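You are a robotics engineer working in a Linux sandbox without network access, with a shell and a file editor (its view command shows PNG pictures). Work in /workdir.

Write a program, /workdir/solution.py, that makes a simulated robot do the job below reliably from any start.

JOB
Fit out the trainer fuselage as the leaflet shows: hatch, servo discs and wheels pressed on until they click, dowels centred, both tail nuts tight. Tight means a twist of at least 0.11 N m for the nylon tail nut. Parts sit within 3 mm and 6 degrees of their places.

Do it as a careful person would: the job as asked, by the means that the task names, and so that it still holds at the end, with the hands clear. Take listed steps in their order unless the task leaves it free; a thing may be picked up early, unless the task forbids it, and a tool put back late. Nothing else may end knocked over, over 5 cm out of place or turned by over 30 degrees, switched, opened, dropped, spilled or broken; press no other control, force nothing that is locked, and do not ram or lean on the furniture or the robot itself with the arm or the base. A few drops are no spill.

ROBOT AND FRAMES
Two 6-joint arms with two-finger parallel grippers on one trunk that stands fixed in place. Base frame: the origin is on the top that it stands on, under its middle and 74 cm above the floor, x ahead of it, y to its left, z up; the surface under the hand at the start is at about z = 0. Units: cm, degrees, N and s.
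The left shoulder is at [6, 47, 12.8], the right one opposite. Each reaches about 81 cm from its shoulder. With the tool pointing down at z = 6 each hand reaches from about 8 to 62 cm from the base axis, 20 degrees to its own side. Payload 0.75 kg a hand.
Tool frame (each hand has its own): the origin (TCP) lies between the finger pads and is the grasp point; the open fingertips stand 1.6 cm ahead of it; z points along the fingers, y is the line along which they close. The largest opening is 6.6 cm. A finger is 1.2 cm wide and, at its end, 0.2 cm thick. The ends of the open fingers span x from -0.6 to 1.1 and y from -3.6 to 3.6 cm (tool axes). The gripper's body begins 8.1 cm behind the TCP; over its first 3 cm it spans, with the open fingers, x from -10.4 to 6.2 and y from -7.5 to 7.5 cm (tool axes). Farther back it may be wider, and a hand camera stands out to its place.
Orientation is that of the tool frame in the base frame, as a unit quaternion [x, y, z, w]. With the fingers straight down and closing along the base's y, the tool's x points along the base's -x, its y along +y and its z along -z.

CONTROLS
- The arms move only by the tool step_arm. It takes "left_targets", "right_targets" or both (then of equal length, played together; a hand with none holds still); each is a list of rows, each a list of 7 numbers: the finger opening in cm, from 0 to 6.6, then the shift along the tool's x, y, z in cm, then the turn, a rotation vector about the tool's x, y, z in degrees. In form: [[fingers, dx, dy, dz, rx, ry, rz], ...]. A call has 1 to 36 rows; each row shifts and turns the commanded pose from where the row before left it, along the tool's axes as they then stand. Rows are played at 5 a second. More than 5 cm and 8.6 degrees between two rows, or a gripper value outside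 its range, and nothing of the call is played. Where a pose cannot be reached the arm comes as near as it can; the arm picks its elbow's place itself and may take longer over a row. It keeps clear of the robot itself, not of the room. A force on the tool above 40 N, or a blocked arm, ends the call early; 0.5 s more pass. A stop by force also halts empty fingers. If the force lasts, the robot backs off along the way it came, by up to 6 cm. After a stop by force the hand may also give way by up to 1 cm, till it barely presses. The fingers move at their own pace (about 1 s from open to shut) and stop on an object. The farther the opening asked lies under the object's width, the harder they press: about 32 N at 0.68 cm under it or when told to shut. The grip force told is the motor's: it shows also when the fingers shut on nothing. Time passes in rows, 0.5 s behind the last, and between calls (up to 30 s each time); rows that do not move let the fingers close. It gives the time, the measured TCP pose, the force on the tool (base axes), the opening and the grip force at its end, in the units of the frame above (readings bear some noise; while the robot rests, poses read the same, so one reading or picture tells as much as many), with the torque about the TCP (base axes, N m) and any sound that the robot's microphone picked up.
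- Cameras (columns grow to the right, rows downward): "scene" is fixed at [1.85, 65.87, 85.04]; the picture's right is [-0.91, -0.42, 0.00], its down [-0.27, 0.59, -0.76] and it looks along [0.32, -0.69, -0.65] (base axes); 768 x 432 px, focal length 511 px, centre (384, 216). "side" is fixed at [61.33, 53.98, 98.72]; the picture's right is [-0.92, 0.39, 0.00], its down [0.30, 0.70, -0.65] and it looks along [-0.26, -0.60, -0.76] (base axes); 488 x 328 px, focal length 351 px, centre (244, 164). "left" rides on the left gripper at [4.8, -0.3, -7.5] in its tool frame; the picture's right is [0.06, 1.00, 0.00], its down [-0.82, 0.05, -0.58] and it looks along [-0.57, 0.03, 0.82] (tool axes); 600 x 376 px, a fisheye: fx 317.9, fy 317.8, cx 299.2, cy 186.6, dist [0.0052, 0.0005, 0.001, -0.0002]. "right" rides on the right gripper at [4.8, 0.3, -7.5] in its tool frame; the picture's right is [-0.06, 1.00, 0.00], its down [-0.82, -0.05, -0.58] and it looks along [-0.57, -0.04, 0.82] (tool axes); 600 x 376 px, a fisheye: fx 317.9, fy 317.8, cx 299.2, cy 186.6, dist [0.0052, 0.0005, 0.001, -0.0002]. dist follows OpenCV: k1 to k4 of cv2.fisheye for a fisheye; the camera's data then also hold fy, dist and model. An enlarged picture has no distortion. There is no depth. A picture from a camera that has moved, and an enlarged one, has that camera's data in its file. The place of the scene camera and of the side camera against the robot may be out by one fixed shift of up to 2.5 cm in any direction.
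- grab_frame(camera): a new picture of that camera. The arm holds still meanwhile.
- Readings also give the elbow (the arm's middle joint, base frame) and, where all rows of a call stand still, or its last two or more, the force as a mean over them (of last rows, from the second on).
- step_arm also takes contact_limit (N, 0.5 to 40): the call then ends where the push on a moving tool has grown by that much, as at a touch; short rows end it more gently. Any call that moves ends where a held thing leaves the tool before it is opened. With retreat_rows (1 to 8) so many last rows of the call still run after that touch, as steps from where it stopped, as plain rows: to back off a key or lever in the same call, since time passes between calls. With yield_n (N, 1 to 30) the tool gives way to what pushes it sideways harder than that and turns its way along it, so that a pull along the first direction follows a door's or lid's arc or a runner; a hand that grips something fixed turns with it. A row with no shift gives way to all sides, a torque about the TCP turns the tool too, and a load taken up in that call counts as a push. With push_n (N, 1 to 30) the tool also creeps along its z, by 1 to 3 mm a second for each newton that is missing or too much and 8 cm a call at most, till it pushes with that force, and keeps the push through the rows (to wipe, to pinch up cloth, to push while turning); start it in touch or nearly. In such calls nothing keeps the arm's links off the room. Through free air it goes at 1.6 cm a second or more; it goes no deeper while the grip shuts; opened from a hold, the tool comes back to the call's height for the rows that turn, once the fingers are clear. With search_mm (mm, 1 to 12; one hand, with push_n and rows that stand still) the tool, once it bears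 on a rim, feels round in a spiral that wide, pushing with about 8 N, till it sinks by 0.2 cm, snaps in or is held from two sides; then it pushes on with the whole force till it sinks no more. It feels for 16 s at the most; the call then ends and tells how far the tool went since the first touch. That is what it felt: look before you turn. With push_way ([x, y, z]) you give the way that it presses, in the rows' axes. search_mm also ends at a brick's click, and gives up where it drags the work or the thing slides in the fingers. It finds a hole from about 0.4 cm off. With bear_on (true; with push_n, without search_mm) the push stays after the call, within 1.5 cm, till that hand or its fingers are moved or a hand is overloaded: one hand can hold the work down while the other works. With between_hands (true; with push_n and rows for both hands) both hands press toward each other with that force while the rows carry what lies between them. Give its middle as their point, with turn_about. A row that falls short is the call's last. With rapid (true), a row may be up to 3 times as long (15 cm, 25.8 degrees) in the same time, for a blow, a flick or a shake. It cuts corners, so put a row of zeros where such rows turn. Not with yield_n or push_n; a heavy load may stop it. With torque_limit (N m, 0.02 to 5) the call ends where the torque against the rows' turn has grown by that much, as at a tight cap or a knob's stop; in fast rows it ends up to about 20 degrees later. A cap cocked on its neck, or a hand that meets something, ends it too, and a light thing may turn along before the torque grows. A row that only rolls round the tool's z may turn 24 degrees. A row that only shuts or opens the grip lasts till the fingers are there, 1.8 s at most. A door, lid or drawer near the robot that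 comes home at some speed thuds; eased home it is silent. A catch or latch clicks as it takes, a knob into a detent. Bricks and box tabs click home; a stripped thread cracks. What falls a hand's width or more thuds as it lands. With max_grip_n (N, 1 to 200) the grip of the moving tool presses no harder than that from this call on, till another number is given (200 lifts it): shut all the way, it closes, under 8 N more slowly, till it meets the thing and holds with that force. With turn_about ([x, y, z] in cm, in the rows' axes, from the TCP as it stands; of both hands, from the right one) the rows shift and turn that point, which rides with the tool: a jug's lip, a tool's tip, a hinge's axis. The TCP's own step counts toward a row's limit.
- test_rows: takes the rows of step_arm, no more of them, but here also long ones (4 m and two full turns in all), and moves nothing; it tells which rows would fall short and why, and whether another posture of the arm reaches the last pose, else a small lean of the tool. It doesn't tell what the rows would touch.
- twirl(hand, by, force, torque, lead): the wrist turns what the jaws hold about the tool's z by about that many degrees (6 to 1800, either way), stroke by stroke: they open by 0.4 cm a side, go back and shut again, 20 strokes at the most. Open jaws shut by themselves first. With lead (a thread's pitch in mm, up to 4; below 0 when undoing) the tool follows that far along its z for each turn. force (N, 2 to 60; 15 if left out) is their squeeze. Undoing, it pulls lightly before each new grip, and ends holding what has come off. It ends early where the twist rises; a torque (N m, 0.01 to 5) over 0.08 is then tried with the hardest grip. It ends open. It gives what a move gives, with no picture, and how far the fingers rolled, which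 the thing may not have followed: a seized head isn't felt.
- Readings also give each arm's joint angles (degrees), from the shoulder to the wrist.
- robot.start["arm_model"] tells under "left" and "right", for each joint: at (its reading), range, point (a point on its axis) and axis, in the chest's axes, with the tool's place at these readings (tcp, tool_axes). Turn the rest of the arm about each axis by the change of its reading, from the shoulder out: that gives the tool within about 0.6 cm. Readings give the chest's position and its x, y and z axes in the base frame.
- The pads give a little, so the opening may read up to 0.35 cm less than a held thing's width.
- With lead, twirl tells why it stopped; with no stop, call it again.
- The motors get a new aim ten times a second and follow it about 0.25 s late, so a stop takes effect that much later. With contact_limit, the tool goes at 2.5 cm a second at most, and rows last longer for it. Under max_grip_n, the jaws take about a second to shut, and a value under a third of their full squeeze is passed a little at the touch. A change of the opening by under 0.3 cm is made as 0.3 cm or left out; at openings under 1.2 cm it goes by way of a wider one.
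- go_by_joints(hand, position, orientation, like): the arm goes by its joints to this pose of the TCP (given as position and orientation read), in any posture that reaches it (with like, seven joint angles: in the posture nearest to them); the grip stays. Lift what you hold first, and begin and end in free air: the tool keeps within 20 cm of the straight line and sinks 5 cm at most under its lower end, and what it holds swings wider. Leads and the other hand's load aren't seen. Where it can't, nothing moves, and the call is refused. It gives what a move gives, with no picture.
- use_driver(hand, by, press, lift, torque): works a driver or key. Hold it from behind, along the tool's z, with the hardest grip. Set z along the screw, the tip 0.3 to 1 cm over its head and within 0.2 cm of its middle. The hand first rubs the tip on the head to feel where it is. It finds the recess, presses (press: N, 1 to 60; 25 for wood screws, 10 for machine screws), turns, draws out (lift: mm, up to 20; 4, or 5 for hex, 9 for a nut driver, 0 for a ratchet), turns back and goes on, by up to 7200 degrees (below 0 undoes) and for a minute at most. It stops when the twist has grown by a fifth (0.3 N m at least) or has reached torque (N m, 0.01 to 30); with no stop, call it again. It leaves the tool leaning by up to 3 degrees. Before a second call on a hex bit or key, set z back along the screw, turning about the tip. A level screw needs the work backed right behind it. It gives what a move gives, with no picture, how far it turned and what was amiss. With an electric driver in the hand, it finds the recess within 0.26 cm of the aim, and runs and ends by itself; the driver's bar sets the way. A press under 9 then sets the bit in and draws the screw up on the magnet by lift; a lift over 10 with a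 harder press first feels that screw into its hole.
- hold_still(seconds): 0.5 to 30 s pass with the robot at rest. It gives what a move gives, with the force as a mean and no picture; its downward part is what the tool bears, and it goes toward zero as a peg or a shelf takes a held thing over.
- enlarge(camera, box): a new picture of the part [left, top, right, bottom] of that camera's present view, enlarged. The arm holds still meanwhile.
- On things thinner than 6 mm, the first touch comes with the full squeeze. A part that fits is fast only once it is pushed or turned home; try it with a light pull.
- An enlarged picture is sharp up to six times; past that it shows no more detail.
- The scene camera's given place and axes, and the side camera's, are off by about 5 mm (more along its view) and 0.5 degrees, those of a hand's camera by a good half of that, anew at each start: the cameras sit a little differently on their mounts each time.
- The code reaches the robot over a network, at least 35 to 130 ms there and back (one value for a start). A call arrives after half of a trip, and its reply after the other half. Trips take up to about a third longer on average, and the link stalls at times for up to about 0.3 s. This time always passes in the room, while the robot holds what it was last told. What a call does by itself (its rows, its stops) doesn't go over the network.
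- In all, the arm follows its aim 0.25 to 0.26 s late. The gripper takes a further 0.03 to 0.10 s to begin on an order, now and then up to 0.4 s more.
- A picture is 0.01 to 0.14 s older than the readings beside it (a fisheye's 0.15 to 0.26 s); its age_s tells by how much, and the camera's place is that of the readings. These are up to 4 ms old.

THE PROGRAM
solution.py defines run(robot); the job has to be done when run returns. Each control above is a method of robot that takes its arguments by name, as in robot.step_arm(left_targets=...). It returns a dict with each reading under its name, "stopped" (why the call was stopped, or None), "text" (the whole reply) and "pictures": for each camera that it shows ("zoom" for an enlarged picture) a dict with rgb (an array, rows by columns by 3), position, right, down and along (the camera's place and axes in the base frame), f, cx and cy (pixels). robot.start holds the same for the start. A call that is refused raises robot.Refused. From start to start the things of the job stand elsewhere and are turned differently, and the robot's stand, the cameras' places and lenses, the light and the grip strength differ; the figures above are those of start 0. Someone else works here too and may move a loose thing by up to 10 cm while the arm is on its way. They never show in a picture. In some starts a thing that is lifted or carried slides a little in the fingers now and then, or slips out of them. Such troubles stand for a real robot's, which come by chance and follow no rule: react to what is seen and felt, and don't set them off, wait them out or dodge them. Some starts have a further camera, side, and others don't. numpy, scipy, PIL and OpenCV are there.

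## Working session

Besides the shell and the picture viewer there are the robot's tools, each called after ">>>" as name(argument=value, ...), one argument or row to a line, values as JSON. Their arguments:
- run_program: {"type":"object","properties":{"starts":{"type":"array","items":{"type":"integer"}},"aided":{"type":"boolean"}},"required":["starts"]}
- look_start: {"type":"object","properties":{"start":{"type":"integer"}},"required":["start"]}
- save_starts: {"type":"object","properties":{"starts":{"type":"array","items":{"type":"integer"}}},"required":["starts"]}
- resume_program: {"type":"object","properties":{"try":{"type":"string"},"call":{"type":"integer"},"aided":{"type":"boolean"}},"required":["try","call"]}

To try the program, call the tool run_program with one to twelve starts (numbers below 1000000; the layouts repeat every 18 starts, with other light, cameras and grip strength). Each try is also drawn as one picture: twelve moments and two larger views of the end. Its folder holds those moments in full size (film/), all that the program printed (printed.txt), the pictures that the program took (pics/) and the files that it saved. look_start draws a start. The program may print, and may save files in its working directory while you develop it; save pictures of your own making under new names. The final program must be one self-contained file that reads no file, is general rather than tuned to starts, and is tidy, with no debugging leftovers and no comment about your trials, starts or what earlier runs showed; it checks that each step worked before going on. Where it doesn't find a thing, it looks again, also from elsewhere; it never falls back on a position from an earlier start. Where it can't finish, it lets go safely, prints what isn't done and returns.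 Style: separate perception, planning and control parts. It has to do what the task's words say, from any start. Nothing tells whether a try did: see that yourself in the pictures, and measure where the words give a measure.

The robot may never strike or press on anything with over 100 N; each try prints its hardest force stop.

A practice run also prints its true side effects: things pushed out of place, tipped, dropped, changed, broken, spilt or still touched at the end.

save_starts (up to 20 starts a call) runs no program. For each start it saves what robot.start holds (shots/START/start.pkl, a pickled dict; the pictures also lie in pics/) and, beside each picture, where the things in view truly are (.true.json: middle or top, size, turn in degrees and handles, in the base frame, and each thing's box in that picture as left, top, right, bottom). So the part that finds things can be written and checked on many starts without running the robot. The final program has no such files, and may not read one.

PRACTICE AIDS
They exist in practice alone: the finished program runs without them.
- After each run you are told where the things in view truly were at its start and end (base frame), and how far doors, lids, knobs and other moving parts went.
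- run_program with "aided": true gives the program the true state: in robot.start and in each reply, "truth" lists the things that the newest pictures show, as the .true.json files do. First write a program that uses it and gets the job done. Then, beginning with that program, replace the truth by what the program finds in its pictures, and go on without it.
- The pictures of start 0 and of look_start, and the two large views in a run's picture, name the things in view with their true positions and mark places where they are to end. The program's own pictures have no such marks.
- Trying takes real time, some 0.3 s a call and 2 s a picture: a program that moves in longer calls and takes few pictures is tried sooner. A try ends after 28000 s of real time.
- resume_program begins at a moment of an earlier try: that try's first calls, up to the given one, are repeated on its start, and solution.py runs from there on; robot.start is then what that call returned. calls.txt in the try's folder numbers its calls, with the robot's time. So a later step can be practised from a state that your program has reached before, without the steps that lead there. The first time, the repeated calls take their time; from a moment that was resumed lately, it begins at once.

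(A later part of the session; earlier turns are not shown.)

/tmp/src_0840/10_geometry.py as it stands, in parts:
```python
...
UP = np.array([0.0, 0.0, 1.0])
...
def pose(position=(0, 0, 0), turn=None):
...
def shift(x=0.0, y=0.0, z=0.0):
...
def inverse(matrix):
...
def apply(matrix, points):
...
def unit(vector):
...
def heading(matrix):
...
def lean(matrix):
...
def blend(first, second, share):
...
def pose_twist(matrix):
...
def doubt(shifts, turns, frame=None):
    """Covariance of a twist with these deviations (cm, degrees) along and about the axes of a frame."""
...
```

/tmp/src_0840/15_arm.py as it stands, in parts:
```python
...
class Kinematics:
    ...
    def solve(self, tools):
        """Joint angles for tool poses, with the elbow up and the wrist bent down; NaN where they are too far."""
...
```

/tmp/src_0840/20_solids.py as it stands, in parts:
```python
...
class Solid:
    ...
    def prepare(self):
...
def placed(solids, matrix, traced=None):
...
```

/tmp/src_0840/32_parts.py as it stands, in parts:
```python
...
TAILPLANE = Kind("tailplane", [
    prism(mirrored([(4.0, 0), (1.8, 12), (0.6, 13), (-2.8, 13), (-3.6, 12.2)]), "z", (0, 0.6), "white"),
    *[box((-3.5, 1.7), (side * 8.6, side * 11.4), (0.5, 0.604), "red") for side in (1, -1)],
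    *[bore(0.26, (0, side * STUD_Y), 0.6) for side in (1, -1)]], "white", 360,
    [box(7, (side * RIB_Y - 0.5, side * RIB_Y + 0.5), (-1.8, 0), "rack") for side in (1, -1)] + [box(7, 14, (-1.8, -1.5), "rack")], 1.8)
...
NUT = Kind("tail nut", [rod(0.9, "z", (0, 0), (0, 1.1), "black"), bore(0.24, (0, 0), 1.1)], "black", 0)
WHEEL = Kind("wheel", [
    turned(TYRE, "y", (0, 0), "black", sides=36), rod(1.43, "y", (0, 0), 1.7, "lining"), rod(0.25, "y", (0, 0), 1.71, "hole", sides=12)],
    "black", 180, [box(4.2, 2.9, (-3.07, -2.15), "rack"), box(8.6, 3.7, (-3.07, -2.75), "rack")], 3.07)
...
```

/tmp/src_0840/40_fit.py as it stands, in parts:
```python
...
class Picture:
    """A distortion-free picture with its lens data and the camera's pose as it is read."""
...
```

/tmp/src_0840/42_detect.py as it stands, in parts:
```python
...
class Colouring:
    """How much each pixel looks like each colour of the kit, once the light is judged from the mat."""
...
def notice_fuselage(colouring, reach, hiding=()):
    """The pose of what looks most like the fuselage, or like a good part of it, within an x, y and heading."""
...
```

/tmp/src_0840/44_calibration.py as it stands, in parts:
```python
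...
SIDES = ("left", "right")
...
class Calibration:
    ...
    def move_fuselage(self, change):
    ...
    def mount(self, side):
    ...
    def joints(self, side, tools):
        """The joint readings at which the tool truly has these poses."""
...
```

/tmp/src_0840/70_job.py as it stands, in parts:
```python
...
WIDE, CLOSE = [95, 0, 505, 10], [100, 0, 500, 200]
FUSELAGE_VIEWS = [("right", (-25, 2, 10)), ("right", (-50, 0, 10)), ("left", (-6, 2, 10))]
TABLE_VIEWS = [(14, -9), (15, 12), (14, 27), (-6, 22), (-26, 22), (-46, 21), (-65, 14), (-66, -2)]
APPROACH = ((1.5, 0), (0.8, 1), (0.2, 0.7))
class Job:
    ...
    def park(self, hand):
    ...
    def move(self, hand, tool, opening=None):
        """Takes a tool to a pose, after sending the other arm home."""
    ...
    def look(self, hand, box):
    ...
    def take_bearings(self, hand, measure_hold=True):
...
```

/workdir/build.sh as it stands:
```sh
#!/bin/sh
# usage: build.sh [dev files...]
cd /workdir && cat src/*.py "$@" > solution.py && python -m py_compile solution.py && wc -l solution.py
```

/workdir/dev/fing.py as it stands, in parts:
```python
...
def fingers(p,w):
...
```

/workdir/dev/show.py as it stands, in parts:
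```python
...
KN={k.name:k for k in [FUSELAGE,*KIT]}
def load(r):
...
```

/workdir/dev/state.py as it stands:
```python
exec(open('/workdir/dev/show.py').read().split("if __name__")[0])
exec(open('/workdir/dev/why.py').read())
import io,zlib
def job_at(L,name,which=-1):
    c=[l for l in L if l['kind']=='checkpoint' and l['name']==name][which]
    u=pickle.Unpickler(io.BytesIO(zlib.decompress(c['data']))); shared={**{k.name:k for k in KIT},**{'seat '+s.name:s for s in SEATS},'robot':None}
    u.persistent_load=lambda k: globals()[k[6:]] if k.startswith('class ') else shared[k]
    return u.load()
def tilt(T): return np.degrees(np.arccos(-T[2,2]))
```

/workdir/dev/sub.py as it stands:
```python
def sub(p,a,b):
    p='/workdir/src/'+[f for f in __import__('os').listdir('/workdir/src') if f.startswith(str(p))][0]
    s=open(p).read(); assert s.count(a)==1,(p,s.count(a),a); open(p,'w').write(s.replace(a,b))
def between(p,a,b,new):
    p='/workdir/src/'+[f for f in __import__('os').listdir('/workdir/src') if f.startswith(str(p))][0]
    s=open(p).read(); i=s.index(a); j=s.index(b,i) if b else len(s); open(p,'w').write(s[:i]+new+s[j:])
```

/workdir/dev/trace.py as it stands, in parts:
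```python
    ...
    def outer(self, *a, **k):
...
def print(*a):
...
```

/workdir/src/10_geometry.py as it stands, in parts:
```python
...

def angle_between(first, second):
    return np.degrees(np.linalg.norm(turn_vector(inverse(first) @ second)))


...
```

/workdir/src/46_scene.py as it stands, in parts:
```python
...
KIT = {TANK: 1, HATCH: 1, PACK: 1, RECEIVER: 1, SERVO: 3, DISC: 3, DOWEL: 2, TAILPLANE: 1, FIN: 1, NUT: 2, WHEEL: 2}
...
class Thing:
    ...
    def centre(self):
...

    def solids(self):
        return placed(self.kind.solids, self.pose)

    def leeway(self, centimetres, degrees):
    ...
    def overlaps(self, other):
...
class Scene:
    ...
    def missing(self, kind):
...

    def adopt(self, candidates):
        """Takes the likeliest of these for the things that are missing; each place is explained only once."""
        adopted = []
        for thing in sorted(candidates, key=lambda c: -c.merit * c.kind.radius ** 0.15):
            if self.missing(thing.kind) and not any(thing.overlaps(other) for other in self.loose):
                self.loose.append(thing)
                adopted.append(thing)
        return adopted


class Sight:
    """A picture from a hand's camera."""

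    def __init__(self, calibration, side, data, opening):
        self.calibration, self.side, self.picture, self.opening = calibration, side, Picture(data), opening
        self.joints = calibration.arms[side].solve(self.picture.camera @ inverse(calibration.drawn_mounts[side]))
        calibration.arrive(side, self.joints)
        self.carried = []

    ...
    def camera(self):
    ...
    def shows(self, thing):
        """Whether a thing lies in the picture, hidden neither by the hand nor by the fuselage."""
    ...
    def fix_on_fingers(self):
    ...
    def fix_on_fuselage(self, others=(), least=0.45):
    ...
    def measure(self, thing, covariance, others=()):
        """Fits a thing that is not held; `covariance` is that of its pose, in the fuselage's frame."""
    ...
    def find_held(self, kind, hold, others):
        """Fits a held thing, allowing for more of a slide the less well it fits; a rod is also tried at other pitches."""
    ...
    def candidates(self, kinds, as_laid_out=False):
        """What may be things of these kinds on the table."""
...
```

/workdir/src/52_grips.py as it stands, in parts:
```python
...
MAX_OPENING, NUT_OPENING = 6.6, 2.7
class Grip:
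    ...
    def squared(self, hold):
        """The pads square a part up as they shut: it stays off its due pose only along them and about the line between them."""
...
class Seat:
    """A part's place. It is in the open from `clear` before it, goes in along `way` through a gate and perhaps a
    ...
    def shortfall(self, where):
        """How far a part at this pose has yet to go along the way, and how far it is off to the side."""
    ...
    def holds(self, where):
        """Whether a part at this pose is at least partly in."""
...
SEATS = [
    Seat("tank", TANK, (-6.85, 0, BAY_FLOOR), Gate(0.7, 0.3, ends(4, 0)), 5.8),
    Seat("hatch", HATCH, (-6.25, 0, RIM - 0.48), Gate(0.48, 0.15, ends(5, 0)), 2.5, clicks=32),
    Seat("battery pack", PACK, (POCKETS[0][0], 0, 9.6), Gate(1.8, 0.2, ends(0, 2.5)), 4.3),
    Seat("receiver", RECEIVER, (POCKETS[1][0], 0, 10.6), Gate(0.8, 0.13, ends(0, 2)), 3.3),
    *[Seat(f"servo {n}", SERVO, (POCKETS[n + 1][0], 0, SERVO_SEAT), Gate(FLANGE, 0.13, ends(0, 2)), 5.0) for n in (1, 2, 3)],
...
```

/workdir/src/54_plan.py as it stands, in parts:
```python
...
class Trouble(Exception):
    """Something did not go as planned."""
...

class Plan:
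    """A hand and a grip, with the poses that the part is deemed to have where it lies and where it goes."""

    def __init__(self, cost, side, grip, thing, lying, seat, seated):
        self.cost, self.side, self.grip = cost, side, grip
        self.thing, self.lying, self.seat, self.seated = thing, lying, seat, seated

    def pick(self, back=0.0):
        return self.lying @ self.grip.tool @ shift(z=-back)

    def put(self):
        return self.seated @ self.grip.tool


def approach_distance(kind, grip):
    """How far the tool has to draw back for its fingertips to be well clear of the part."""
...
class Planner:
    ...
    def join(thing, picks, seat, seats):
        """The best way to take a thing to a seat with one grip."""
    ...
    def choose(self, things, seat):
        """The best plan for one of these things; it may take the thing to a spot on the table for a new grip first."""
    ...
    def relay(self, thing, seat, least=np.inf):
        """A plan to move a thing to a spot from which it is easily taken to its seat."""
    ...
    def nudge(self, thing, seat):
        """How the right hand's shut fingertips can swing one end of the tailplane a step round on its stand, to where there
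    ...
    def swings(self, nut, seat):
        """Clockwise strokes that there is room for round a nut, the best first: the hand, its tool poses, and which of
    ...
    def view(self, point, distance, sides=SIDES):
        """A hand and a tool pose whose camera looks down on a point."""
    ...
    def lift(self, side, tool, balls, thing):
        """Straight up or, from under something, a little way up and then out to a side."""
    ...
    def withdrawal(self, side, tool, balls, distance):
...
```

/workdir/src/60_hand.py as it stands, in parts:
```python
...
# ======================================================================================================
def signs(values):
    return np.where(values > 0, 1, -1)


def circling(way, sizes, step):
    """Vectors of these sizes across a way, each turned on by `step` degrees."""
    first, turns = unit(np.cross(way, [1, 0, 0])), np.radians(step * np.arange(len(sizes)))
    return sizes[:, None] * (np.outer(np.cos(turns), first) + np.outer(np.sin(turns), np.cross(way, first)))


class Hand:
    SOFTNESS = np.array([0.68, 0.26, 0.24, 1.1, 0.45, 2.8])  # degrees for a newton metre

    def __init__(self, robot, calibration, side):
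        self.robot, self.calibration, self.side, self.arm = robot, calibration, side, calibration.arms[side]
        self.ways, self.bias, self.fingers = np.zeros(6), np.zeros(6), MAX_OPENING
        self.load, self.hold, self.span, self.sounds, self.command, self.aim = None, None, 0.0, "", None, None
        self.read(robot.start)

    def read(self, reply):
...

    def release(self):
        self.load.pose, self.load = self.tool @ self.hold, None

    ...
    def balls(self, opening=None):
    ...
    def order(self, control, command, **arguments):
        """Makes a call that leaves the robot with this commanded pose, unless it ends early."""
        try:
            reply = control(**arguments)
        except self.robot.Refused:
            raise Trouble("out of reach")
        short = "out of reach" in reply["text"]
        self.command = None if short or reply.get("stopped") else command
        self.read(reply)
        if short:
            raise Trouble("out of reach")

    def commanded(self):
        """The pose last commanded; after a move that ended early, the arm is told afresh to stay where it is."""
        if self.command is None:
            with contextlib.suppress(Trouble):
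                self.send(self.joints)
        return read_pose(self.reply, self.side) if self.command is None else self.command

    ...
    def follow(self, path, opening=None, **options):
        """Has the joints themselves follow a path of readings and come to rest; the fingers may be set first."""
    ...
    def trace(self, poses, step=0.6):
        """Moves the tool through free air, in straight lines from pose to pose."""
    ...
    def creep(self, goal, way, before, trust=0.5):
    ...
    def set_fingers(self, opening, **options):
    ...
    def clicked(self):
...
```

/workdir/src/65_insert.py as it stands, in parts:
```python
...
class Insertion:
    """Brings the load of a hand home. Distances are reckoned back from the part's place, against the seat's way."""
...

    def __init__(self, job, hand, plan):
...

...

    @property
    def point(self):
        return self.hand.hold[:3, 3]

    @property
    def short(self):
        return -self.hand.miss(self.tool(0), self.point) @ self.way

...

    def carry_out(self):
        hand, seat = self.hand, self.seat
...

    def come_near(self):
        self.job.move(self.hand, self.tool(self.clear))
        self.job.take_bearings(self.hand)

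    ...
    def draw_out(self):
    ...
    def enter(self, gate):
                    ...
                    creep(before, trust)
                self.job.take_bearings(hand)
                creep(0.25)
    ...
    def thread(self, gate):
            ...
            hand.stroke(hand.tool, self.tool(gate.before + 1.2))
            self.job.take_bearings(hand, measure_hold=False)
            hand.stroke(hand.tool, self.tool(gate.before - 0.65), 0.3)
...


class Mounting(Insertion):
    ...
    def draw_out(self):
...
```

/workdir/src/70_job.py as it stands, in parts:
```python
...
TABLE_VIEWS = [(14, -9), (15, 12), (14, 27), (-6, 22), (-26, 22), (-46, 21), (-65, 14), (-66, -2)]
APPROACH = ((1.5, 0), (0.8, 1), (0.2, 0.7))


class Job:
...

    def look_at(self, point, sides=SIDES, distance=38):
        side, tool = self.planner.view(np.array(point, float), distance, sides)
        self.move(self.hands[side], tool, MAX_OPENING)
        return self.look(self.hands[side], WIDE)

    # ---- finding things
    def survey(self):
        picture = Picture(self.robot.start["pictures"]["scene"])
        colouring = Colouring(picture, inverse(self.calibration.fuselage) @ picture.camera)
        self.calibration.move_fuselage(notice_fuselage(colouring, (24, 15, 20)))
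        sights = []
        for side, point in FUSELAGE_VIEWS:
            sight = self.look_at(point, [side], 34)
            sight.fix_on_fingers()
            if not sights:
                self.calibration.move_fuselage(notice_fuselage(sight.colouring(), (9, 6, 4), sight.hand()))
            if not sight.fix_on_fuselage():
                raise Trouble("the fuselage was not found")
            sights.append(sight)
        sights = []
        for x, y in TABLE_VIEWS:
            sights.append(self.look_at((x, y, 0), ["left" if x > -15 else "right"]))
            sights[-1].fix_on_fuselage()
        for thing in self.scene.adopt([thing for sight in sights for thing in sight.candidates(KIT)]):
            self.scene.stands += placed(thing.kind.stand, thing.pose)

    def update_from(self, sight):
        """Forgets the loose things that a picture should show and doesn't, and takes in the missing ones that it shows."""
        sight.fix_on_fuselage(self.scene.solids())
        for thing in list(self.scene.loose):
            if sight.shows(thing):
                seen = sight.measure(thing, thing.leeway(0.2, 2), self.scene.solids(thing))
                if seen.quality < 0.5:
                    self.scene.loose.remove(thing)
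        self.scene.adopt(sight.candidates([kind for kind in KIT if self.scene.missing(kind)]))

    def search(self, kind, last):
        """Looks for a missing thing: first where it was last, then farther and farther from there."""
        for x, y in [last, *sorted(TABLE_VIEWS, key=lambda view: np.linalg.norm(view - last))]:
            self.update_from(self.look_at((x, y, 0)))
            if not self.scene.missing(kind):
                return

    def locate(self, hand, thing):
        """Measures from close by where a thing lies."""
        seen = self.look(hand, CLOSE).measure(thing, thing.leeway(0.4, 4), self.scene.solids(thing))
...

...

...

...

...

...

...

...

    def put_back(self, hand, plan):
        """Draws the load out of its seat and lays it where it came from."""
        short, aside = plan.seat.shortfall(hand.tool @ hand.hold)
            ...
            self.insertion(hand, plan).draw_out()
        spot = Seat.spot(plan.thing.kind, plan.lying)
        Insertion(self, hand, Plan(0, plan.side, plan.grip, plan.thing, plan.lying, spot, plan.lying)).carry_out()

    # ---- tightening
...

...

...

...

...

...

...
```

```bash
cd /workdir; cat > /tmp/e2.py <<'E'
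exec(open('/workdir/dev/sub.py').read())
between(60,'def signs(values)','class Hand','''def signs(values):
    return np.where(values > 0, 1, -1)


''')
sub(10,'def angle_between','''def circling(way, sizes, step):
    """Vectors of these sizes across a way, each turned on by `step` degrees."""
    first, turns = unit(np.cross(way, [1, 0, 0])), np.radians(step * np.arange(len(sizes)))
    return sizes[:, None] * (np.outer(np.cos(turns), first) + np.outer(np.sin(turns), np.cross(way, first)))


def angle_between''')
sub(54,'''class Plan:''','''class OutOfReach(Trouble):
    def __init__(self):
        super().__init__("out of reach")


class Plan:''')
import re,glob
for f in glob.glob('/workdir/src/[67]*'):
    s=open(f).read(); open(f,'w').write(s.replace('raise Trouble("out of reach")','raise OutOfReach'))
sub(60,"with contextlib.suppress(Trouble):\n                self.send","with contextlib.suppress(Stopped, OutOfReach):\n                self.send")
sub(60,'''        self.load, self.hold, self.span, self.sounds, self.command, self.aim = None, None, 0.0, "", None, None
''','''        self.load, self.hold, self.span, self.unseen = None, None, 0.0, 0
        self.sounds, self.command, self.aim = "", None, None
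''')
sub(60,'''    def release(self):''','''    def grasp(self, thing, grip):
        self.set_fingers(0)
        if abs(self.opening - grip.width + 0.15) > 0.4 or self.opening < 0.15:
            raise Trouble("the fingers missed it")
        self.load, self.hold, self.span, self.unseen = thing, grip.squared(inverse(self.tool) @ thing.pose), self.opening, 0

    def release(self):''')
between(46,'    def adopt(self','class Sight','''    def on_stand(self, thing):
        return any((solid.planes @ [*thing.centre[:2], 0.15, 1]).max() < 0.2 for solid in self.stands)

    def merit(self, thing):
        """Bigger things go first; those that come on stands are likelier to lie raised where there is one."""
        odd = thing.kind.stand and self.stands and self.on_stand(thing) != thing.raised
        return thing.merit * thing.kind.radius ** 0.15 * (0.7 if odd else 1)

    def adopt(self, candidates):
        """Takes the likeliest of these for the things that are missing; each place is explained only once."""
        for thing in sorted(candidates, key=self.merit, reverse=True):
            if self.missing(thing.kind) and not any(thing.overlaps(other) for other in self.loose):
                self.loose.append(thing)
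                if thing.raised and not self.on_stand(thing):
                    self.stands += [solid.prepare() for solid in placed(thing.kind.stand, thing.pose)]


''')
sub(46,'''    def solids(self):
        return placed(self.kind.solids, self.pose)
''','''    @property
    def raised(self):
        return apply(self.pose, self.kind.points)[:, 2].min() > 0.2

    def solids(self):
        return placed(self.kind.solids, self.pose)
''')
sub(65,'''    def carry_out(self):''','''    def take_bearings(self, measure_hold=True):
        self.job.check_hold(self.hand, measure_hold).fix_on_fuselage(self.job.scene.solids(self.hand.load))
        if self.hand.unseen > 2 and self.seat in SEATS:
            raise Trouble("it is not in the hand as it was")

    def carry_out(self):''')
s=open('/workdir/src/65_insert.py').read()
s=s.replace("self.job.take_bearings(self.hand)","self.take_bearings()").replace("self.job.take_bearings(hand)","self.take_bearings()").replace("self.job.take_bearings(hand, measure_hold=False)","self.take_bearings(measure_hold=False)")
open('/workdir/src/65_insert.py','w').write(s)

between(70,'    # ---- finding things',None,'''    # ---- finding things
    def find_fuselage(self):
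        """Roughly from the fixed camera, then closely from each hand, which also shows where the hands truly are."""
        picture, known = Picture(self.robot.start["pictures"]["scene"]), False
        colouring = Colouring(picture, inverse(self.calibration.fuselage) @ picture.camera)
        self.calibration.move_fuselage(notice_fuselage(colouring, (24, 15, 20)))
        for side, point in FUSELAGE_VIEWS:
            for ahead, distance in ((0, 34), (5, 40), (-5, 40)):
                sight = self.look_at(np.add(point, (ahead, 0, 0)), [side], distance)
                sight.fix_on_fingers()
                if not known:
                    self.calibration.move_fuselage(notice_fuselage(sight.colouring(), (9 + 2 * abs(ahead), 6 + abs(ahead), 4), sight.hand()))
                if sight.fix_on_fuselage():
                    known = True
                    break
            else:
                raise Trouble("the fuselage was not found")

    def views(self, places, sides=lambda x: SIDES):
        """Pictures of those of these places on the table that a hand's camera can get over."""
        for x, y in places:
            with contextlib.suppress(Trouble):
                sight = self.look_at((x, y, 0), sides(x))
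                sight.fix_on_fuselage(self.scene.solids())
                yield sight

    def survey(self):
        self.find_fuselage()
        sights = list(self.views(TABLE_VIEWS, lambda x: ["left" if x > -15 else "right"]))
        self.scene.adopt([thing for sight in sights for thing in sight.candidates(KIT, as_laid_out=True)])

    def update_from(self, sight):
        """Forgets the loose things that a picture should show and doesn't, and takes in the missing ones that it shows."""
        for thing in list(self.scene.loose):
            if sight.shows(thing) and sight.measure(thing, thing.leeway(0.2, 2), self.scene.solids(thing)).quality < 0.5:
                self.scene.loose.remove(thing)
        self.scene.adopt(sight.candidates([kind for kind in KIT if self.scene.missing(kind)]))

    def search(self, kind, last):
        """Looks for a missing thing: first where it was last, then farther and farther from there."""
        for sight in self.views([last, *sorted(TABLE_VIEWS, key=lambda view: np.linalg.norm(view - last))]):
            self.update_from(sight)
            if not self.scene.missing(kind):
                return

    def locate(self, hand, thing, leeway=0.4):
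        """Measures from close by where a thing lies."""
        seen = self.look(hand, CLOSE).measure(thing, thing.leeway(leeway, 4), self.scene.solids(thing))
        if seen.quality < 0.52:
            raise Trouble("it is not where it was")
        thing.pose = seen.pose

    def examine(self, hand, plan):
        """Measures how a part sits in its seat, from where the hand is or else from above."""
        thing, seat = plan.thing, plan.seat
        leeway = doubt(0.2, 2.5, pose(thing.centre))
        if seat.second:
            thing.pose = seat.before(seat.shortfall(thing.pose)[0]) @ plan.seated
            leeway = doubt(0.03 + 0.35 * np.abs(seat.way), 0.4, pose(thing.centre))
        sight = self.look(hand, CLOSE)
        sight.fix_on_fuselage(self.scene.solids())
        seen = sight.measure(thing, leeway, self.scene.solids(thing))
        print(seat.name, "seen", seen.quality, "short, aside", *seat.shortfall(seen.pose), "angle", angle_between(seen.pose, plan.seated))  # DBG
        if seen.quality < (0.38 if seat.second else 0.45):
            raise Trouble("it is not where it was put")
        thing.pose = seen.pose

    # ---- picking up
    def take(self, hand, plan):
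        thing, grip = plan.thing, plan.grip
        back = approach_distance(thing.kind, grip)
        self.move(hand, plan.pick(back), grip.open)
        thing.pose = plan.lying
        if plan.seat.holds(plan.lying):
            self.examine(hand, plan)
        else:
            self.locate(hand, thing)
        plan.lying = thing.pose
        way = plan.pick()[:3, 2]
        for before, trust in APPROACH:
            hand.creep(plan.pick(back - 2.2), way, before, trust)
        if back > 4:
            hand.stroke(plan.pick(back - 2), plan.pick(1.2), 0.7)
        hand.creep(plan.pick(0.6), way, 0.05, 0.6)
        hand.creep(plan.pick(), way, 0)
        hand.grasp(thing, grip)
        print(thing.kind.name, "grip miss", hand.miss(plan.pick(), (0.3, 0, 1.6)), "width", hand.opening - grip.width, "tilt", 180 - lean(hand.tool), hand.side, hand.reply[hand.side + "_finger_force"])  # DBG

    def check_hold(self, hand, measure=True):
        """Takes a picture and measures in it how the load sits in the fingers."""
        sight = self.look(hand, CLOSE)
        if measure:
            held = sight.find_held(hand.load.kind, hand.hold, self.scene.solids(hand.load))
            print("held", held.quality, np.r_[(d := pose_twist(inverse(PADS) @ held.pose @ inverse(hand.hold) @ PADS))[:3], np.degrees(d[3:])])  # DBG
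            hand.hold = held.pose if held.quality > 0.45 else hand.hold
            hand.unseen = hand.unseen + 1 if held.quality < 0.33 else 0
        sight.carried = placed(hand.load.kind.solids, hand.hold)
        return sight

    def make_room(self, thing, seat):
        """Swings the tailplane a step round on its stand, towards where the hand has room to grip it."""
        hand = self.hands["right"]
        self.move(hand, shift(z=3) @ self.planner.nudge(thing, seat)[0], 3)
        self.locate(hand, thing)
        start, goal, due = self.planner.nudge(thing, seat)
        self.move(hand, shift(z=3) @ start, 0)
        for before, trust in (*APPROACH, (0, 0.5)):
            hand.creep(start, -UP, before, trust)
        print("nudging", thing.pose[:3, 3], heading(thing.pose), start[:3, 3], start[:3, 2], hand.miss(start, (0.3, 0, 1.6)))  # DBG
        hand.stroke(start, goal, 0.3)
        hand.stroke(goal, blend(goal, start, 0.3))
        thing.pose = due
        hand.trace([shift(z=4) @ hand.tool], 1)
        hand.set_fingers(3)
        self.locate(hand, thing, 0.7)
        print("dragged to", thing.pose[:3, 3], heading(thing.pose), "due", due[:3, 3], heading(due))  # DBG

    # ---- putting in
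    def insertion(self, hand, plan):
        return (Mounting if plan.seat.kind is WHEEL else Insertion)(self, hand, plan)

    def back_off(self, hand, distance):
        hand.trace(self.planner.withdrawal(hand.side, hand.tool, hand.balls(), distance), 1)

    def let_go(self, hand):
        """Opens fingers that are shut or hold something, and draws them back."""
        if hand.load:
            hand.release()
        if hand.fingers == 0:
            with contextlib.suppress(Trouble):
                hand.set_fingers(hand.opening + 1.3)
                self.back_off(hand, 4)

    def inspect(self, hand, plan):
        """Whether the part that was just let go is seen to sit in its place; if it doesn't show, it is looked at from above."""
        seat = plan.seat
        for distance in (0, 20, 27):
            with contextlib.suppress(Trouble):
                self.examine(self.hover(plan.thing.centre, distance) if distance else hand, plan)
                short, aside = seat.shortfall(plan.thing.pose)
                if seat.clicks:
                    return hand.clicked() and np.hypot(short, aside) < 0.6
                return aside < 0.3 and abs(short - seat.short) < (0.2 if seat.second else 0.3)
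        raise Trouble("it is not where it was put")

    def put_back(self, hand, plan):
        """Draws the load out of its seat and lays it where it came from, or else on a free spot."""
        short, aside = plan.seat.shortfall(hand.tool @ hand.hold)
        if -1 < short < plan.seat.clear + 0.3 and aside < 1.5:
            with contextlib.suppress(Trouble):
                self.insertion(hand, plan).draw_out()
        for spot in [Seat.spot(plan.thing.kind, plan.lying)] * 2:
            with contextlib.suppress(Trouble):
                if hand.load:
                    Insertion(self, hand, Plan(0, plan.side, plan.grip, plan.thing, plan.lying, spot, spot.pose)).carry_out()

    # ---- tightening
    def wind(self, hand, tools, entry):
        """Turns a nut stroke by stroke through these tool poses; tells whether it stopped the hand three times running."""
        self.move(hand, tools[entry] @ shift(z=-2.5), NUT_OPENING)
        self.look(hand, CLOSE).fix_on_fuselage(self.scene.solids())
        for before, trust in (*APPROACH, (0, 0.5)):
            hand.creep(tools[entry], tools[entry][:3, 2], before, trust)
        marks, stops = np.linspace(0, len(tools) - 1, int(len(tools) / 1.5) + 2), 0
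        path = np.array([np.interp(marks, np.arange(len(tools)), joint) for joint in self.calibration.joints(hand.side, tools).T]).T
        reached = lambda: np.linalg.norm(path - hand.joints, axis=1).argmin()
        print("swing", len(tools), entry, tools[0][:3, 2], tools[-1][:3, 2])  # DBG
        for stroke in range(800 // (len(tools) - 3)):
            hand.follow(path[max(reached(), 1)::-1], NUT_OPENING)
            if stroke and not stops:
                hand.bias = np.clip(hand.bias + 0.5 * (hand.joints - path[0]), -1.5, 1.5)
            miss = hand.miss(tools[0], (0.3, 0, 1.2)) @ tools[0][:3, :3]  # DBG
            try:
                hand.follow(path, 0, torque_limit=NUT_TORQUE)
                stops = 0
            except Stopped:
                stops += 1
            print("stroke", stroke, miss, reached(), "of", len(path), hand.opening, -hand.reply[hand.side + "_moment"][2], (hand.reply["stopped"] or "")[:60], hand.sounds)  # DBG
            if hand.opening < 1:
                raise Trouble("the fingers missed it")
            if stops > 2:
                return True
        return False

    def is_down(self, hand, nut, seat):
        sight = self.look(hand, CLOSE)
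        sight.fix_on_fuselage(self.scene.solids())
        seen = sight.measure(nut, doubt([0.02, 0.02, 0.3], 0.3, pose(nut.centre)), self.scene.solids(nut))
        print(seat.name, "strokes done, seen", seen.quality, seen.pose[:3, 3] - seat.pose[:3, 3])  # DBG
        return seen.quality > 0.4 and seat.shortfall(seen.pose)[0] < 0.3

    def tighten(self, nut, seat):
        """Winds a nut on till it is tight and seen to be down, with another stroke after each that fails."""
        for side, tools, entry in itertools.islice(self.planner.swings(nut, seat), 4):
            hand = self.hands[side]
            try:
                tight = self.wind(hand, tools, entry)
                hand.set_fingers(NUT_OPENING)
                self.back_off(hand, 3)
                if tight and self.is_down(hand, nut, seat):
                    return
            except Trouble as trouble:
                print(seat.name, "TROUBLE", trouble)  # DBG
                self.let_go(hand)
        raise Trouble("it did not come tight")

    # ---- the steps
    def next_plan(self, seat):
        """The next move that brings a part nearer to this seat."""
        if self.scene.missing(seat.kind):
            self.search(seat.kind, seat.pose[:2, 3] + (0, 15))
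        things = [thing for thing in self.scene.loose if thing.kind is seat.kind]
        if not things:
            raise Trouble("it was not found")
        covered = [thing for thing in self.planner.covered(seat) if thing.kind is NUT] if seat.kind is TAILPLANE else []
        plan = covered and self.planner.relay(covered[0], SEATS[15])
        return plan or self.planner.choose([thing for thing in things if seat.holds(thing.pose)] or things, seat)

    def carry_out(self, plan):
        hand = self.hands[plan.side]
        hand.sounds = ""
        self.take(hand, plan)
        if not plan.seat.holds(plan.lying):
            hand.trace(self.planner.lift(hand.side, hand.tool, hand.balls(), plan.thing), 0.9)
            self.check_hold(hand)
        self.insertion(hand, plan).carry_out()
        return self.inspect(hand, plan)

    def find_again(self, thing):
        if thing in self.scene.loose:
            self.scene.loose.remove(thing)
        self.search(thing.kind, thing.centre[:2])

    def recover(self, plan):
        """Frees the hand after a trouble, and finds the part again; tells whether it is in its place after all."""
        hand, thing = self.hands[plan.side], plan.thing
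        self.planner.setbacks.append((plan.side, plan.put() if hand.load else plan.pick()))
        if hand.load and not plan.seat.holds(plan.lying) and not hand.clicked():
            self.put_back(hand, plan)
        self.let_go(hand)
        if plan.seat.holds(thing.pose):
            with contextlib.suppress(Trouble):
                return self.inspect(hand, plan)
        self.find_again(thing)
        return False

    def free_tailplane(self, seat):
        thing = next(thing for thing in self.scene.loose if thing.kind is TAILPLANE)
        try:
            self.make_room(thing, seat)
        except Trouble as trouble:
            print(seat.name, "TROUBLE", trouble)  # DBG
            self.let_go(self.hands["right"])
            self.find_again(thing)

    def fit_part(self, seat):
        """Fits a part in its seat, in a limited number of moves."""
        for _ in range(12):
            plan = self.next_plan(seat)
            if plan is None and seat.kind is TAILPLANE:
                self.free_tailplane(seat)
                continue
            if plan is None:
                raise Trouble("no grip reaches both the part and its place")
            try:
                placed_well = self.carry_out(plan)
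            except Trouble as trouble:
                print(seat.name, "TROUBLE", trouble, "at", plan.thing.centre, "from", apply(plan.lying, plan.thing.kind.centre))  # DBG
                placed_well = self.recover(plan)
            if placed_well and plan.seat is seat:
                plan.thing.pose = plan.seated
                self.scene.loose.remove(plan.thing)
                self.scene.fitted.append(plan.thing)
                return plan.thing
            if plan.seat is seat:  # DBG
                print(seat.name, "NOT SEATED")  # DBG
        raise Trouble("it would not go into its place")

    def do_step(self, seat):
        thing = self.fit_part(seat)
        if seat.kind is NUT:
            self.tighten(thing, seat)

    def clear_hands(self):
        for hand in self.hands.values():
            self.let_go(hand)
            with contextlib.suppress(Trouble):
                self.park(hand)


def run(robot):
    job, left_to_do = Job(robot), list(SEATS)
    try:
        job.survey()
        for seat in SEATS:
            job.do_step(seat)
            left_to_do.remove(seat)
        print("Done: all parts are fitted and both tail nuts are tight.")
    except Trouble as trouble:
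        print(f"Stopped at the {left_to_do[0].name}: {trouble}. Not done: {', '.join(seat.name for seat in left_to_do)}.")
    job.clear_hands()
''')
sub(70,'''    def look_at(self, point, sides=SIDES, distance=38):
        side, tool = self.planner.view(np.array(point, float), distance, sides)
        self.move(self.hands[side], tool, MAX_OPENING)
        return self.look(self.hands[side], WIDE)
''','''    def hover(self, point, distance, sides=SIDES):
        """Brings a hand's camera over a point."""
        side, tool = self.planner.view(np.array(point, float), distance, sides)
        self.move(self.hands[side], tool, MAX_OPENING)
        return self.hands[side]

    def look_at(self, point, sides=SIDES, distance=38):
        return self.look(self.hover(point, distance, sides), WIDE)
''')
sub(70,"APPROACH = ((1.5, 0), (0.8, 1), (0.2, 0.7))","APPROACH = ((1.5, 0), (0.8, 1), (0.2, 0.7))\nNUT_TORQUE = 0.16")
sub(70,'"""Measures how a part sits in its seat, from where the hand is or else from above."""','"""Measures how a part sits in its seat."""')
sub(70,'''lays it where it came from, or else on a free spot."""''','''lays it where it came from."""''')
sub(70,'''        for spot in [Seat.spot(plan.thing.kind, plan.lying)] * 2:
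''','''        spot = Seat.spot(plan.thing.kind, plan.lying)
        for _ in range(2):
''')
E
python /tmp/e2.py; ./build.sh dev/trace.py dev/starts.py; sed -n 1,108p src/20_solids.py; cat dev/common.py | head -30
```

```text
2431 solution.py

# ======================================================================================================
# SHAPES: everything is a union of convex solids
# ======================================================================================================
COLOURS = {
    "mat": (90, 108, 100), "red": (170, 48, 44), "white": (215, 217, 217), "ply": (185, 165, 126),
    "brown": (82, 58, 42), "black": (36, 37, 38), "foam": (46, 46, 54), "navy": (24, 28, 66),
    "blue": (48, 76, 146), "yellow": (200, 158, 40), "slate": (66, 71, 76), "rack": (94, 106, 122),
    "cream": (218, 217, 202), "beech": (134, 102, 70), "brass": (140, 122, 80), "lining": (176, 174, 168),
    "steel": (150, 152, 156), "hole": (70, 70, 70),
}
COLOUR_NAMES = list(COLOURS)
LOG_COLOURS = np.log(np.array(list(COLOURS.values())) + 20.0)
CHANGEABLE = np.array([name in ("steel", "brass", "hole") for name in COLOUR_NAMES])
DULL = np.array([name in ("steel", "hole", "lining", "slate") for name in COLOUR_NAMES])


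class Solid:
    """The convex hull of points. `faces` gives other colours by outward direction; a solid that is not `traced`
    hides what lies behind it but its own outline is not looked for."""

    def __init__(self, points, colour, faces=(), traced=True):
        self.points = np.asarray(points, float)
        self.colour, self.faces, self.traced = colour, faces, traced
        self.planes = None

    def prepare(self):
        if self.planes is not None:
            return self
        hull = ConvexHull(self.points)
        _, first, face = np.unique(np.round(hull.equations, 5) + 0.0, axis=0, return_index=True, return_inverse=True)
        self.planes, face = hull.equations[first], face.ravel()
        facet, corner = np.nonzero(face[:, None] < face[hull.neighbors])
        self.ends = np.c_[hull.simplices[facet, (corner + 1) % 3], hull.simplices[facet, (corner + 2) % 3]]
        self.sides = np.c_[face[facet], face[hull.neighbors[facet, corner]]]
        normals = self.planes[:, :3]
        self.sharp = np.sum(normals[self.sides[:, 0]] * normals[self.sides[:, 1]], axis=1) < 0.6
        self.paint = np.full(len(normals), COLOUR_NAMES.index(self.colour))
        for direction, colour in self.faces:
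            self.paint[normals @ direction > 0.9] = COLOUR_NAMES.index(colour)
        self.centre = (self.points.min(0) + self.points.max(0)) / 2
        self.radius = np.linalg.norm(self.points - self.centre, axis=1).max()
        return self

    def moved(self, matrix, traced=None):
        other = copy.copy(self.prepare())
        other.points, other.centre = apply(matrix, self.points), apply(matrix, self.centre)
        normals = self.planes[:, :3] @ matrix[:3, :3].T
        other.planes = np.c_[normals, self.planes[:, 3] - normals @ matrix[:3, 3]]
        other.traced = self.traced if traced is None else self.traced and traced
        return other


def placed(solids, matrix, traced=None):
    return [solid.moved(matrix, traced) for solid in solids]


def span(size):
    return (-size / 2, size / 2) if np.isscalar(size) else size


def box(x, y, z, colour, rounding=0.0, **more):
    """Each extent is a pair of bounds, or a width about zero."""
    low, high = np.sort([span(x), span(y), span(z)], axis=1).T
    signs = np.array(list(itertools.product((-1, 1), repeat=3)))
    corners = np.where(signs < 0, low + rounding, high - rounding)
    if rounding:
        octant = unit([p for p in itertools.product(range(5), repeat=3) if sum(p) == 4])
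        corners = (corners[:, None] + rounding * signs[:, None] * octant).reshape(-1, 3)
    return Solid(corners, colour, **more)


def prism(outline, axis, bounds, colour, **more):
    return Solid([np.insert(np.array(p, float), "xyz".index(axis), b) for b in span(bounds) for p in outline], colour, **more)


def turned(profile, axis, centre, colour, sides=24, **more):
    """A turned solid from (radius, place along the axis) pairs; `centre` holds the two other coordinates."""
    angles = np.arange(sides) * 2 * np.pi / sides
    ring = np.c_[np.cos(angles), np.sin(angles)]
    points = [np.insert(ring * radius + centre, "xyz".index(axis), at, axis=1) for radius, at in profile]
    return Solid(np.vstack(points), colour, **more)


def rod(radius, axis, centre, bounds, colour, **more):
    return turned([(radius, at) for at in span(bounds)], axis, centre, colour, **more)


def cast(solids, rays):
    """Depth, colour index and normal of what rays from the origin meet first."""
    depth, paint, normal = np.full(len(rays), np.inf), np.zeros(len(rays), int), np.zeros((len(rays), 3))
    directions = unit(rays)
    for solid in solids:
        reach = solid.centre @ solid.centre - solid.radius ** 2
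        near = np.nonzero(directions @ solid.centre > np.sqrt(reach))[0] if reach > 0 else np.arange(len(rays))
        if not len(near):
            continue
        slope = rays[near] @ solid.planes[:, :3].T
        slope[slope == 0] = 1e-12
        crossing = -solid.planes[:, 3] / slope
        entries = np.where(slope < 0, crossing, -np.inf)
        face = entries.argmax(1)
        entry = entries[np.arange(len(near)), face]
        hit = (entry < np.where(slope > 0, crossing, np.inf).min(1)) & (entry > 0) & (entry < depth[near])
        depth[near[hit]], paint[near[hit]] = entry[hit], solid.paint[face[hit]]
        normal[near[hit]] = solid.planes[face[hit], :3]
    return depth, paint, normal

import sys,glob,pickle,time,json,os
from PIL import Image
for f in sorted(glob.glob('/workdir/src/*.py')): exec(compile(open(f).read(),f,'exec'))
np.set_printoptions(precision=2,suppress=True,linewidth=220)
def draw(pic,solids,others=(),col=(255,0,255),img=None,count=900):
    img=pic.rgb.copy() if img is None else img
    o=Outline(pic,list(solids)+placed(others,np.eye(4),False),count)
    for p,k in zip(o.pixels,o.known):
        x,y=np.rint(p).astype(int); img[y,x]=col if k else (0,255,255)
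    return img
def sheet(ims,out,cols=3,scale=1,rot=True):
    if os.path.exists(out): os.remove(out)
    ims=[np.ascontiguousarray(i[::-1,::-1]) if rot else i for i in ims]
    h=max(i.shape[0] for i in ims); w=max(i.shape[1] for i in ims); rows=(len(ims)+cols-1)//cols
    M=np.zeros((rows*h,cols*w,3),np.uint8)
    for k,i in enumerate(ims): M[k//cols*h:k//cols*h+i.shape[0],k%cols*w:k%cols*w+i.shape[1]]=i
    if scale!=1: M=cv2.resize(M,None,fx=scale,fy=scale,interpolation=cv2.INTER_AREA)
    Image.fromarray(M).save(out)
class NS(dict):
    __getattr__=dict.__getitem__
def rtool(r,h): return pose(r[h+'_position'],Rotation.from_quat(r[h+'_orientation']).as_matrix())
def bundle(build,P,sig,pics,poses,widths,pose_doubt=(1,3),others=None,prior_poses=None,verbose=True):
    "poses: camera<-model for each picture (list of lists of pictures allowed)"
    P=NS(P); P0=dict(P); names=[n for n in P if sig.get(n,sig['*'])>0]; sg=np.array([sig.get(n,sig['*']) for n in names]); poses=list(poses)
    for width in widths:
        sol=build(P); base=[s.points for s in sol]; off=np.r_[0,np.cumsum([len(b) for b in base])]; B=np.vstack(base)
        D=np.array([(np.vstack([s.points for s in build(NS({**P,n:P[n]+1e-4}))])-B)/1e-4 for n in names])
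        A=[];E=[];W=[]
        for k,(pl,T) in enumerate(zip(pics,poses)):
            pl=pl if isinstance(pl,list) else [pl]; Js=[];es=[];ws=[]
```

```bash
cd /workdir; cat > /tmp/e3.py <<'E'
exec(open('/workdir/dev/sub.py').read())
sub(46,"self.stands += [solid.prepare() for solid in placed(thing.kind.stand, thing.pose)]","self.stands += placed(thing.kind.stand, thing.pose)")
sub(70,"    def examine(self, hand, plan):","    def examine(self, sight, plan):")
sub(70,'''pose(thing.centre))
        sight = self.look(hand, CLOSE)
        sight.fix_on_fuselage(self.scene.solids())
        seen = sight.measure(thing, leeway''','''pose(thing.centre))
        sight.fix_on_fuselage(self.scene.solids())
        seen = sight.measure(thing, leeway''')
sub(70,"            self.examine(hand, plan)\n","            self.examine(self.look(hand, CLOSE), plan)\n")
sub(70,"self.examine(self.hover(plan.thing.centre, distance) if distance else hand, plan)","self.examine(self.look_at(plan.thing.centre, SIDES, distance) if distance else self.look(hand, CLOSE), plan)")
sub(70,"for distance in (0, 20, 27):","for distance in (0, 22, 30):")
between(70,"    def hover(self","    # ---- finding",'''    def look_at(self, point, sides=SIDES, distance=38):
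        side, tool = self.planner.view(np.array(point, float), distance, sides)
        self.move(self.hands[side], tool, MAX_OPENING)
        return self.look(self.hands[side], WIDE)

''')
E
python /tmp/e3.py; ./build.sh dev/trace.py dev/starts.py
cat > dev/resight.py <<'E'
exec(open('/workdir/dev/state.py').read())
def resight(L,n,job):
    s=[l for l in L if l['kind']=='sight'][n]; cal=job.calibration
    cal.state,cal.covariance=s['state'].copy(),s['covariance'].copy()
    data={**s['data'],'rgb':cv2.imdecode(s['data']['rgb'],1)}
    cal.postures[s['side']]=cal.arms[s['side']].solve(Picture(data).camera@inverse(cal.drawn_mounts[s['side']]))
    return Sight(cal,s['side'],data,s['opening'])
def job_before(L,i):
    c=[l for l in L[:i] if l['kind']=='checkpoint'][-1]
    job=job_at([c],c['name'])
    for t in job.scene.loose+job.scene.fitted: pass
    return job
E
cat > /tmp/t1.py <<'E'
exec(open('/workdir/dev/resight.py').read())
for run in sys.argv[1:]:
    L=load(run); seen=set()
    for i,l in enumerate(L):
        if l['kind']=='fit' and 'check_hold' in l['by'] and l['name'] in ('dowel',) and l['sight'] not in seen:
            seen.add(l['sight']); job=job_before(L,i); s=resight(L,l['sight'],job); kind=KN[l['name']]
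            hold=job.calibration.mount(s.side)@l['guess']; old=job.calibration.mount(s.side)@l['pose']
            t0=time.time(); others=[x for t in job.scene.fitted for x in t.solids()]+job.scene.stands
            r=s.find_held(kind,hold,others)
            d=lambda p:(lambda w:np.r_[w[:3],np.degrees(w[3:])])(pose_twist(inverse(PADS)@p@inverse(hold)@PADS))
            print(run,'s',l['sight'],f"old q{l['quality']:.2f} n{l['count']}",d(old),f"new q{r.quality:.2f} n{r.count}",d(r.pose),f'{time.time()-t0:.1f}s')
E
python /tmp/t1.py 026_start7 026_start12 026_start11 026_start15
```

```text
2426 solution.py
026_start7 s 46 old q0.43 n128 [-0.    0.06 -0.28 -0.06 -2.5  -1.99] new q0.79 n77 [-0.12  0.03  0.25 -0.43  9.16  0.42] 0.4s
026_start7 s 47 old q0.75 n82 [ 0.01 -0.   -0.02 -0.13  0.37  0.11] new q0.73 n85 [ 0.02 -0.   -0.04 -0.11  0.38  0.1 ] 0.3s
026_start7 s 48 old q0.77 n84 [-0.   -0.    0.01 -0.22  0.02  0.12] new q0.78 n82 [ 0.01 -0.   -0.03  0.01  0.74 -0.03] 0.4s
026_start7 s 49 old q0.79 n84 [ 0.01  0.01 -0.02 -0.04  0.12  0.13] new q0.77 n86 [ 0.01  0.   -0.02  0.11  0.13  0.02] 0.4s
026_start7 s 50 old q0.75 n86 [-0.03 -0.01  0.06 -0.89 -1.06  0.35] new q0.76 n86 [-0.01 -0.    0.02 -0.62 -0.87  0.26] 0.4s
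026_start7 s 51 old q0.80 n75 [ 0.04  0.   -0.09  0.92  1.65 -0.41] new q0.78 n80 [ 0.03  0.01 -0.09  0.84  1.95 -0.3 ] 0.3s
026_start12 s 54 old q0.64 n74 [-0.02 -0.23 -0.37 -0.63  1.44 -2.33] new q0.64 n72 [-0.02 -0.23 -0.33 -1.5   2.51 -1.82] 0.4s
026_start12 s 55 old q0.40 n49 [ 0.22  0.19 -0.25 -3.16  4.35 -5.86] new q0.00 n0 [ 0.02  0.12  0.02 -0.51 -7.4  -0.79] 0.7s
026_start12 s 56 old q0.39 n54 [ 0.1  -0.03 -0.38 -0.94  4.36 -2.23] new q0.40 n49 [-0.04  0.02 -0.32 -1.45  1.7  -2.21] 0.4s
026_start12 s 57 old q0.45 n52 [ 0.05  0.07 -0.23 -0.65 -0.69  0.82] new q0.57 n25 [-0.84  0.2   0.38  2.67  2.85 -1.5 ] 0.3s
026_start12 s 58 old q0.57 n29 [-0.02  0.02 -0.04 -0.43 -1.67  0.69] new q0.58 n27 [-0.05  0.02 -0.01 -1.14 -1.39 -2.14] 0.3s
026_start12 s 59 old q0.49 n27 [ 0.1   0.01 -0.12 -0.74  2.41 -2.24] new q0.62 n32 [ 1.11  0.09 -1.69  0.59  2.89 -2.05] 0.4s
026_start12 s 60 old q0.44 n27 [ 0.08  0.11  0.04 -0.36  1.1  -5.  ] new q0.55 n84 [ 1.82 -0.09 -2.18 -2.31 23.31 -1.66] 0.5s
026_start12 s 61 old q0.50 n25 [ 0.11  0.08 -0.01 -0.35  2.08 -3.99] new q0.51 n26 [ 0.05  0.02 -0.07  0.6   0.54 -2.99] 0.4s
026_start12 s 62 old q0.37 n25 [-0.04  0.02  0.03 -1.4  -0.6   1.36] new q0.38 n28 [ 0.01  0.03  0.03 -0.93  0.48  0.61] 0.4s
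026_start12 s 63 old q0.00 n0 [-0.  0. -0.  0.  0.  0.] new q0.00 n0 [-0.  0. -0. -0. -0.  0.] 0.4s
026_start12 s 64 old q0.39 n38 [ 0.06  0.03 -0.18 -2.34  2.59 -3.68] new q0.42 n44 [-0.2   0.11  0.15 -3.88  2.29 -5.98] 0.5s
026_start12 s 65 old q0.39 n41 [ 0.25  0.05 -0.11 -0.06  3.57 -3.31] new q0.44 n40 [ 0.01  0.12 -0.06 -1.21  0.22 -3.14] 0.5s
026_start12 s 66 old q0.42 n44 [-0.    0.21  0.07 -2.79  0.33 -3.83] new q0.48 n44 [-0.05  0.11  0.27 -1.5   1.64 -3.85] 0.5s
026_start12 s 69 old q0.81 n63 [-0.17 -0.04  0.13 -0.85  1.96  0.5 ] new q0.81 n81 [-0.24 -0.03  0.23 -0.49 -0.25  0.5 ] 0.7s
026_start12 s 70 old q0.77 n63 [-0.01  0.01  0.03 -0.09  0.57  0.33] new q0.76 n65 [-0.01  0.01  0.04 -0.25  0.54  0.4 ] 0.4s
026_start12 s 71 old q0.81 n60 [ 0.03 -0.02 -0.05 -0.63  0.22  0.18] new q0.82 n62 [ 0.02 -0.02 -0.04 -0.81  0.14  0.35] 0.4s
026_start12 s 72 old q0.84 n65 [ 0.    0.01  0.01 -0.75 -0.11  0.45] new q0.86 n62 [ 0.01  0.01 -0.01 -0.22 -0.07  0.19] 0.3s
026_start12 s 73 old q0.81 n65 [-0.01  0.    0.01 -1.02 -0.02  0.71] new q0.80 n63 [-0.   -0.   -0.   -0.51  0.05  0.32] 0.4s
026_start12 s 74 old q0.83 n60 [-0.   -0.01  0.01 -0.16 -0.26 -0.06] new q0.82 n75 [-0.08  0.01  0.16  0.41 -3.64  0.19] 0.6s
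026_start11 s 49 old q0.82 n115 [-0.17 -0.02  0.29 -0.51 -0.86 -0.01] new q0.82 n117 [-0.17 -0.02  0.28 -0.4  -0.86 -0.05] 0.2s
026_start11 s 50 old q0.77 n115 [ 0.03  0.01 -0.07  0.78  0.37 -0.22] new q0.78 n117 [ 0.03  0.01 -0.08  0.51  0.41 -0.12] 0.2s
026_start11 s 51 old q0.75 n123 [ 0.01 -0.    0.06 -0.16 -1.78 -0.07] new q0.79 n118 [ 0.04 -0.01 -0.01  0.26 -0.25 -0.23] 0.3s
026_start11 s 52 old q0.77 n118 [ 0.01  0.01 -0.05  0.73  1.57 -0.01] new q0.78 n119 [ 0.01  0.01 -0.05  0.37  1.54  0.1 ] 0.3s
026_start11 s 53 old q0.77 n120 [ 0.01 -0.01  0.01  0.71 -0.2  -0.42] new q0.77 n118 [ 0.   -0.01 -0.    0.15 -0.31 -0.26] 0.4s
026_start11 s 54 old q0.82 n113 [ 0.04  0.01 -0.02  0.15 -0.81 -0.09] new q0.81 n113 [ 0.03  0.   -0.    0.23 -1.11 -0.16] 0.3s
026_start11 s 60 old q0.78 n119 [-0.23 -0.05  0.19 -0.77 -1.4   0.2 ] new q0.77 n120 [-0.23 -0.06  0.2  -0.36 -1.48  0.03] 0.4s
026_start11 s 61 old q0.74 n118 [ 0.05  0.   -0.09  0.84  0.31 -0.4 ] new q0.71 n121 [ 0.05  0.   -0.12  0.17  0.37 -0.2 ] 0.4s
026_start11 s 62 old q0.73 n121 [ 0.09 -0.   -0.07  0.53 -0.09 -0.25] new q0.73 n121 [ 0.1  -0.   -0.07  0.18 -0.04 -0.16] 0.4s
026_start11 s 63 old q0.78 n116 [ 0.12 -0.    0.09  0.32 -2.19 -0.16] new q0.77 n113 [-0.07 -0.01  0.08 -0.12 -1.26 -0.11] 0.3s
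026_start15 s 61 old q0.78 n122 [-0.18  0.06  0.12  0.53 -1.07  0.11] new q0.78 n121 [-0.18  0.06  0.12  0.34 -1.07  0.18] 0.4s
026_start15 s 62 old q0.82 n116 [ 0.05 -0.   -0.1   0.39  1.38 -0.12] new q0.82 n116 [ 0.05  0.   -0.1   0.34  1.39 -0.07] 0.4s
026_start15 s 63 old q0.83 n116 [-0.01  0.01 -0.05  0.41 -0.02 -0.22] new q0.84 n114 [ 0.03  0.01 -0.06 -0.01 -0.01 -0.09] 0.4s
026_start15 s 64 old q0.85 n116 [ 0.01 -0.    0.    0.08 -0.04 -0.04] new q0.85 n116 [ 0.01 -0.    0.    0.12 -0.05 -0.05] 0.4s
026_start15 s 65 old q0.84 n118 [ 0.01 -0.   -0.   -0.05 -0.03 -0.02] new q0.82 n117 [ 0.   -0.    0.    0.12 -0.06 -0.08] 0.4s
026_start15 s 66 old q0.83 n118 [ 0.01  0.   -0.    0.48 -0.3   0.05] new q0.82 n121 [ 0.01  0.   -0.01  0.49 -0.32  0.02] 0.4s
026_start15 s 67 old q0.85 n117 [ 0.18  0.01 -0.08  0.13 -1.16 -0.09] new q0.85 n116 [-0.02 -0.01  0.06 -0.01 -2.02 -0.19] 0.3s
026_start15 s 68 old q0.79 n108 [-0.22 -0.01  0.17 -0.39 -1.31 -1.29] new q0.81 n107 [-0.06 -0.   -0.06 -0.62  1.01 -0.99] 0.4s
026_start15 s 74 old q0.71 n127 [-0.22 -0.11  0.05  0.18 -1.94  0.42] new q0.71 n124 [-0.21 -0.1   0.03 -0.27 -1.71  0.62] 0.4s
026_start15 s 75 old q0.77 n130 [ 0.05 -0.   -0.12  0.57  0.35 -0.38] new q0.76 n131 [ 0.06  0.   -0.13  0.36  0.38 -0.31] 0.4s
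026_start15 s 76 old q0.78 n133 [ 0.13  0.   -0.14  0.15  0.08 -0.07] new q0.77 n134 [ 0.13  0.   -0.14  0.1   0.07 -0.05] 0.4s
026_start15 s 77 old q0.74 n137 [ 0.07  0.01 -0.08  0.27 -0.64 -0.04] new q0.76 n135 [-0.13  0.    0.1   0.17 -2.24 -0.09] 0.4s
```

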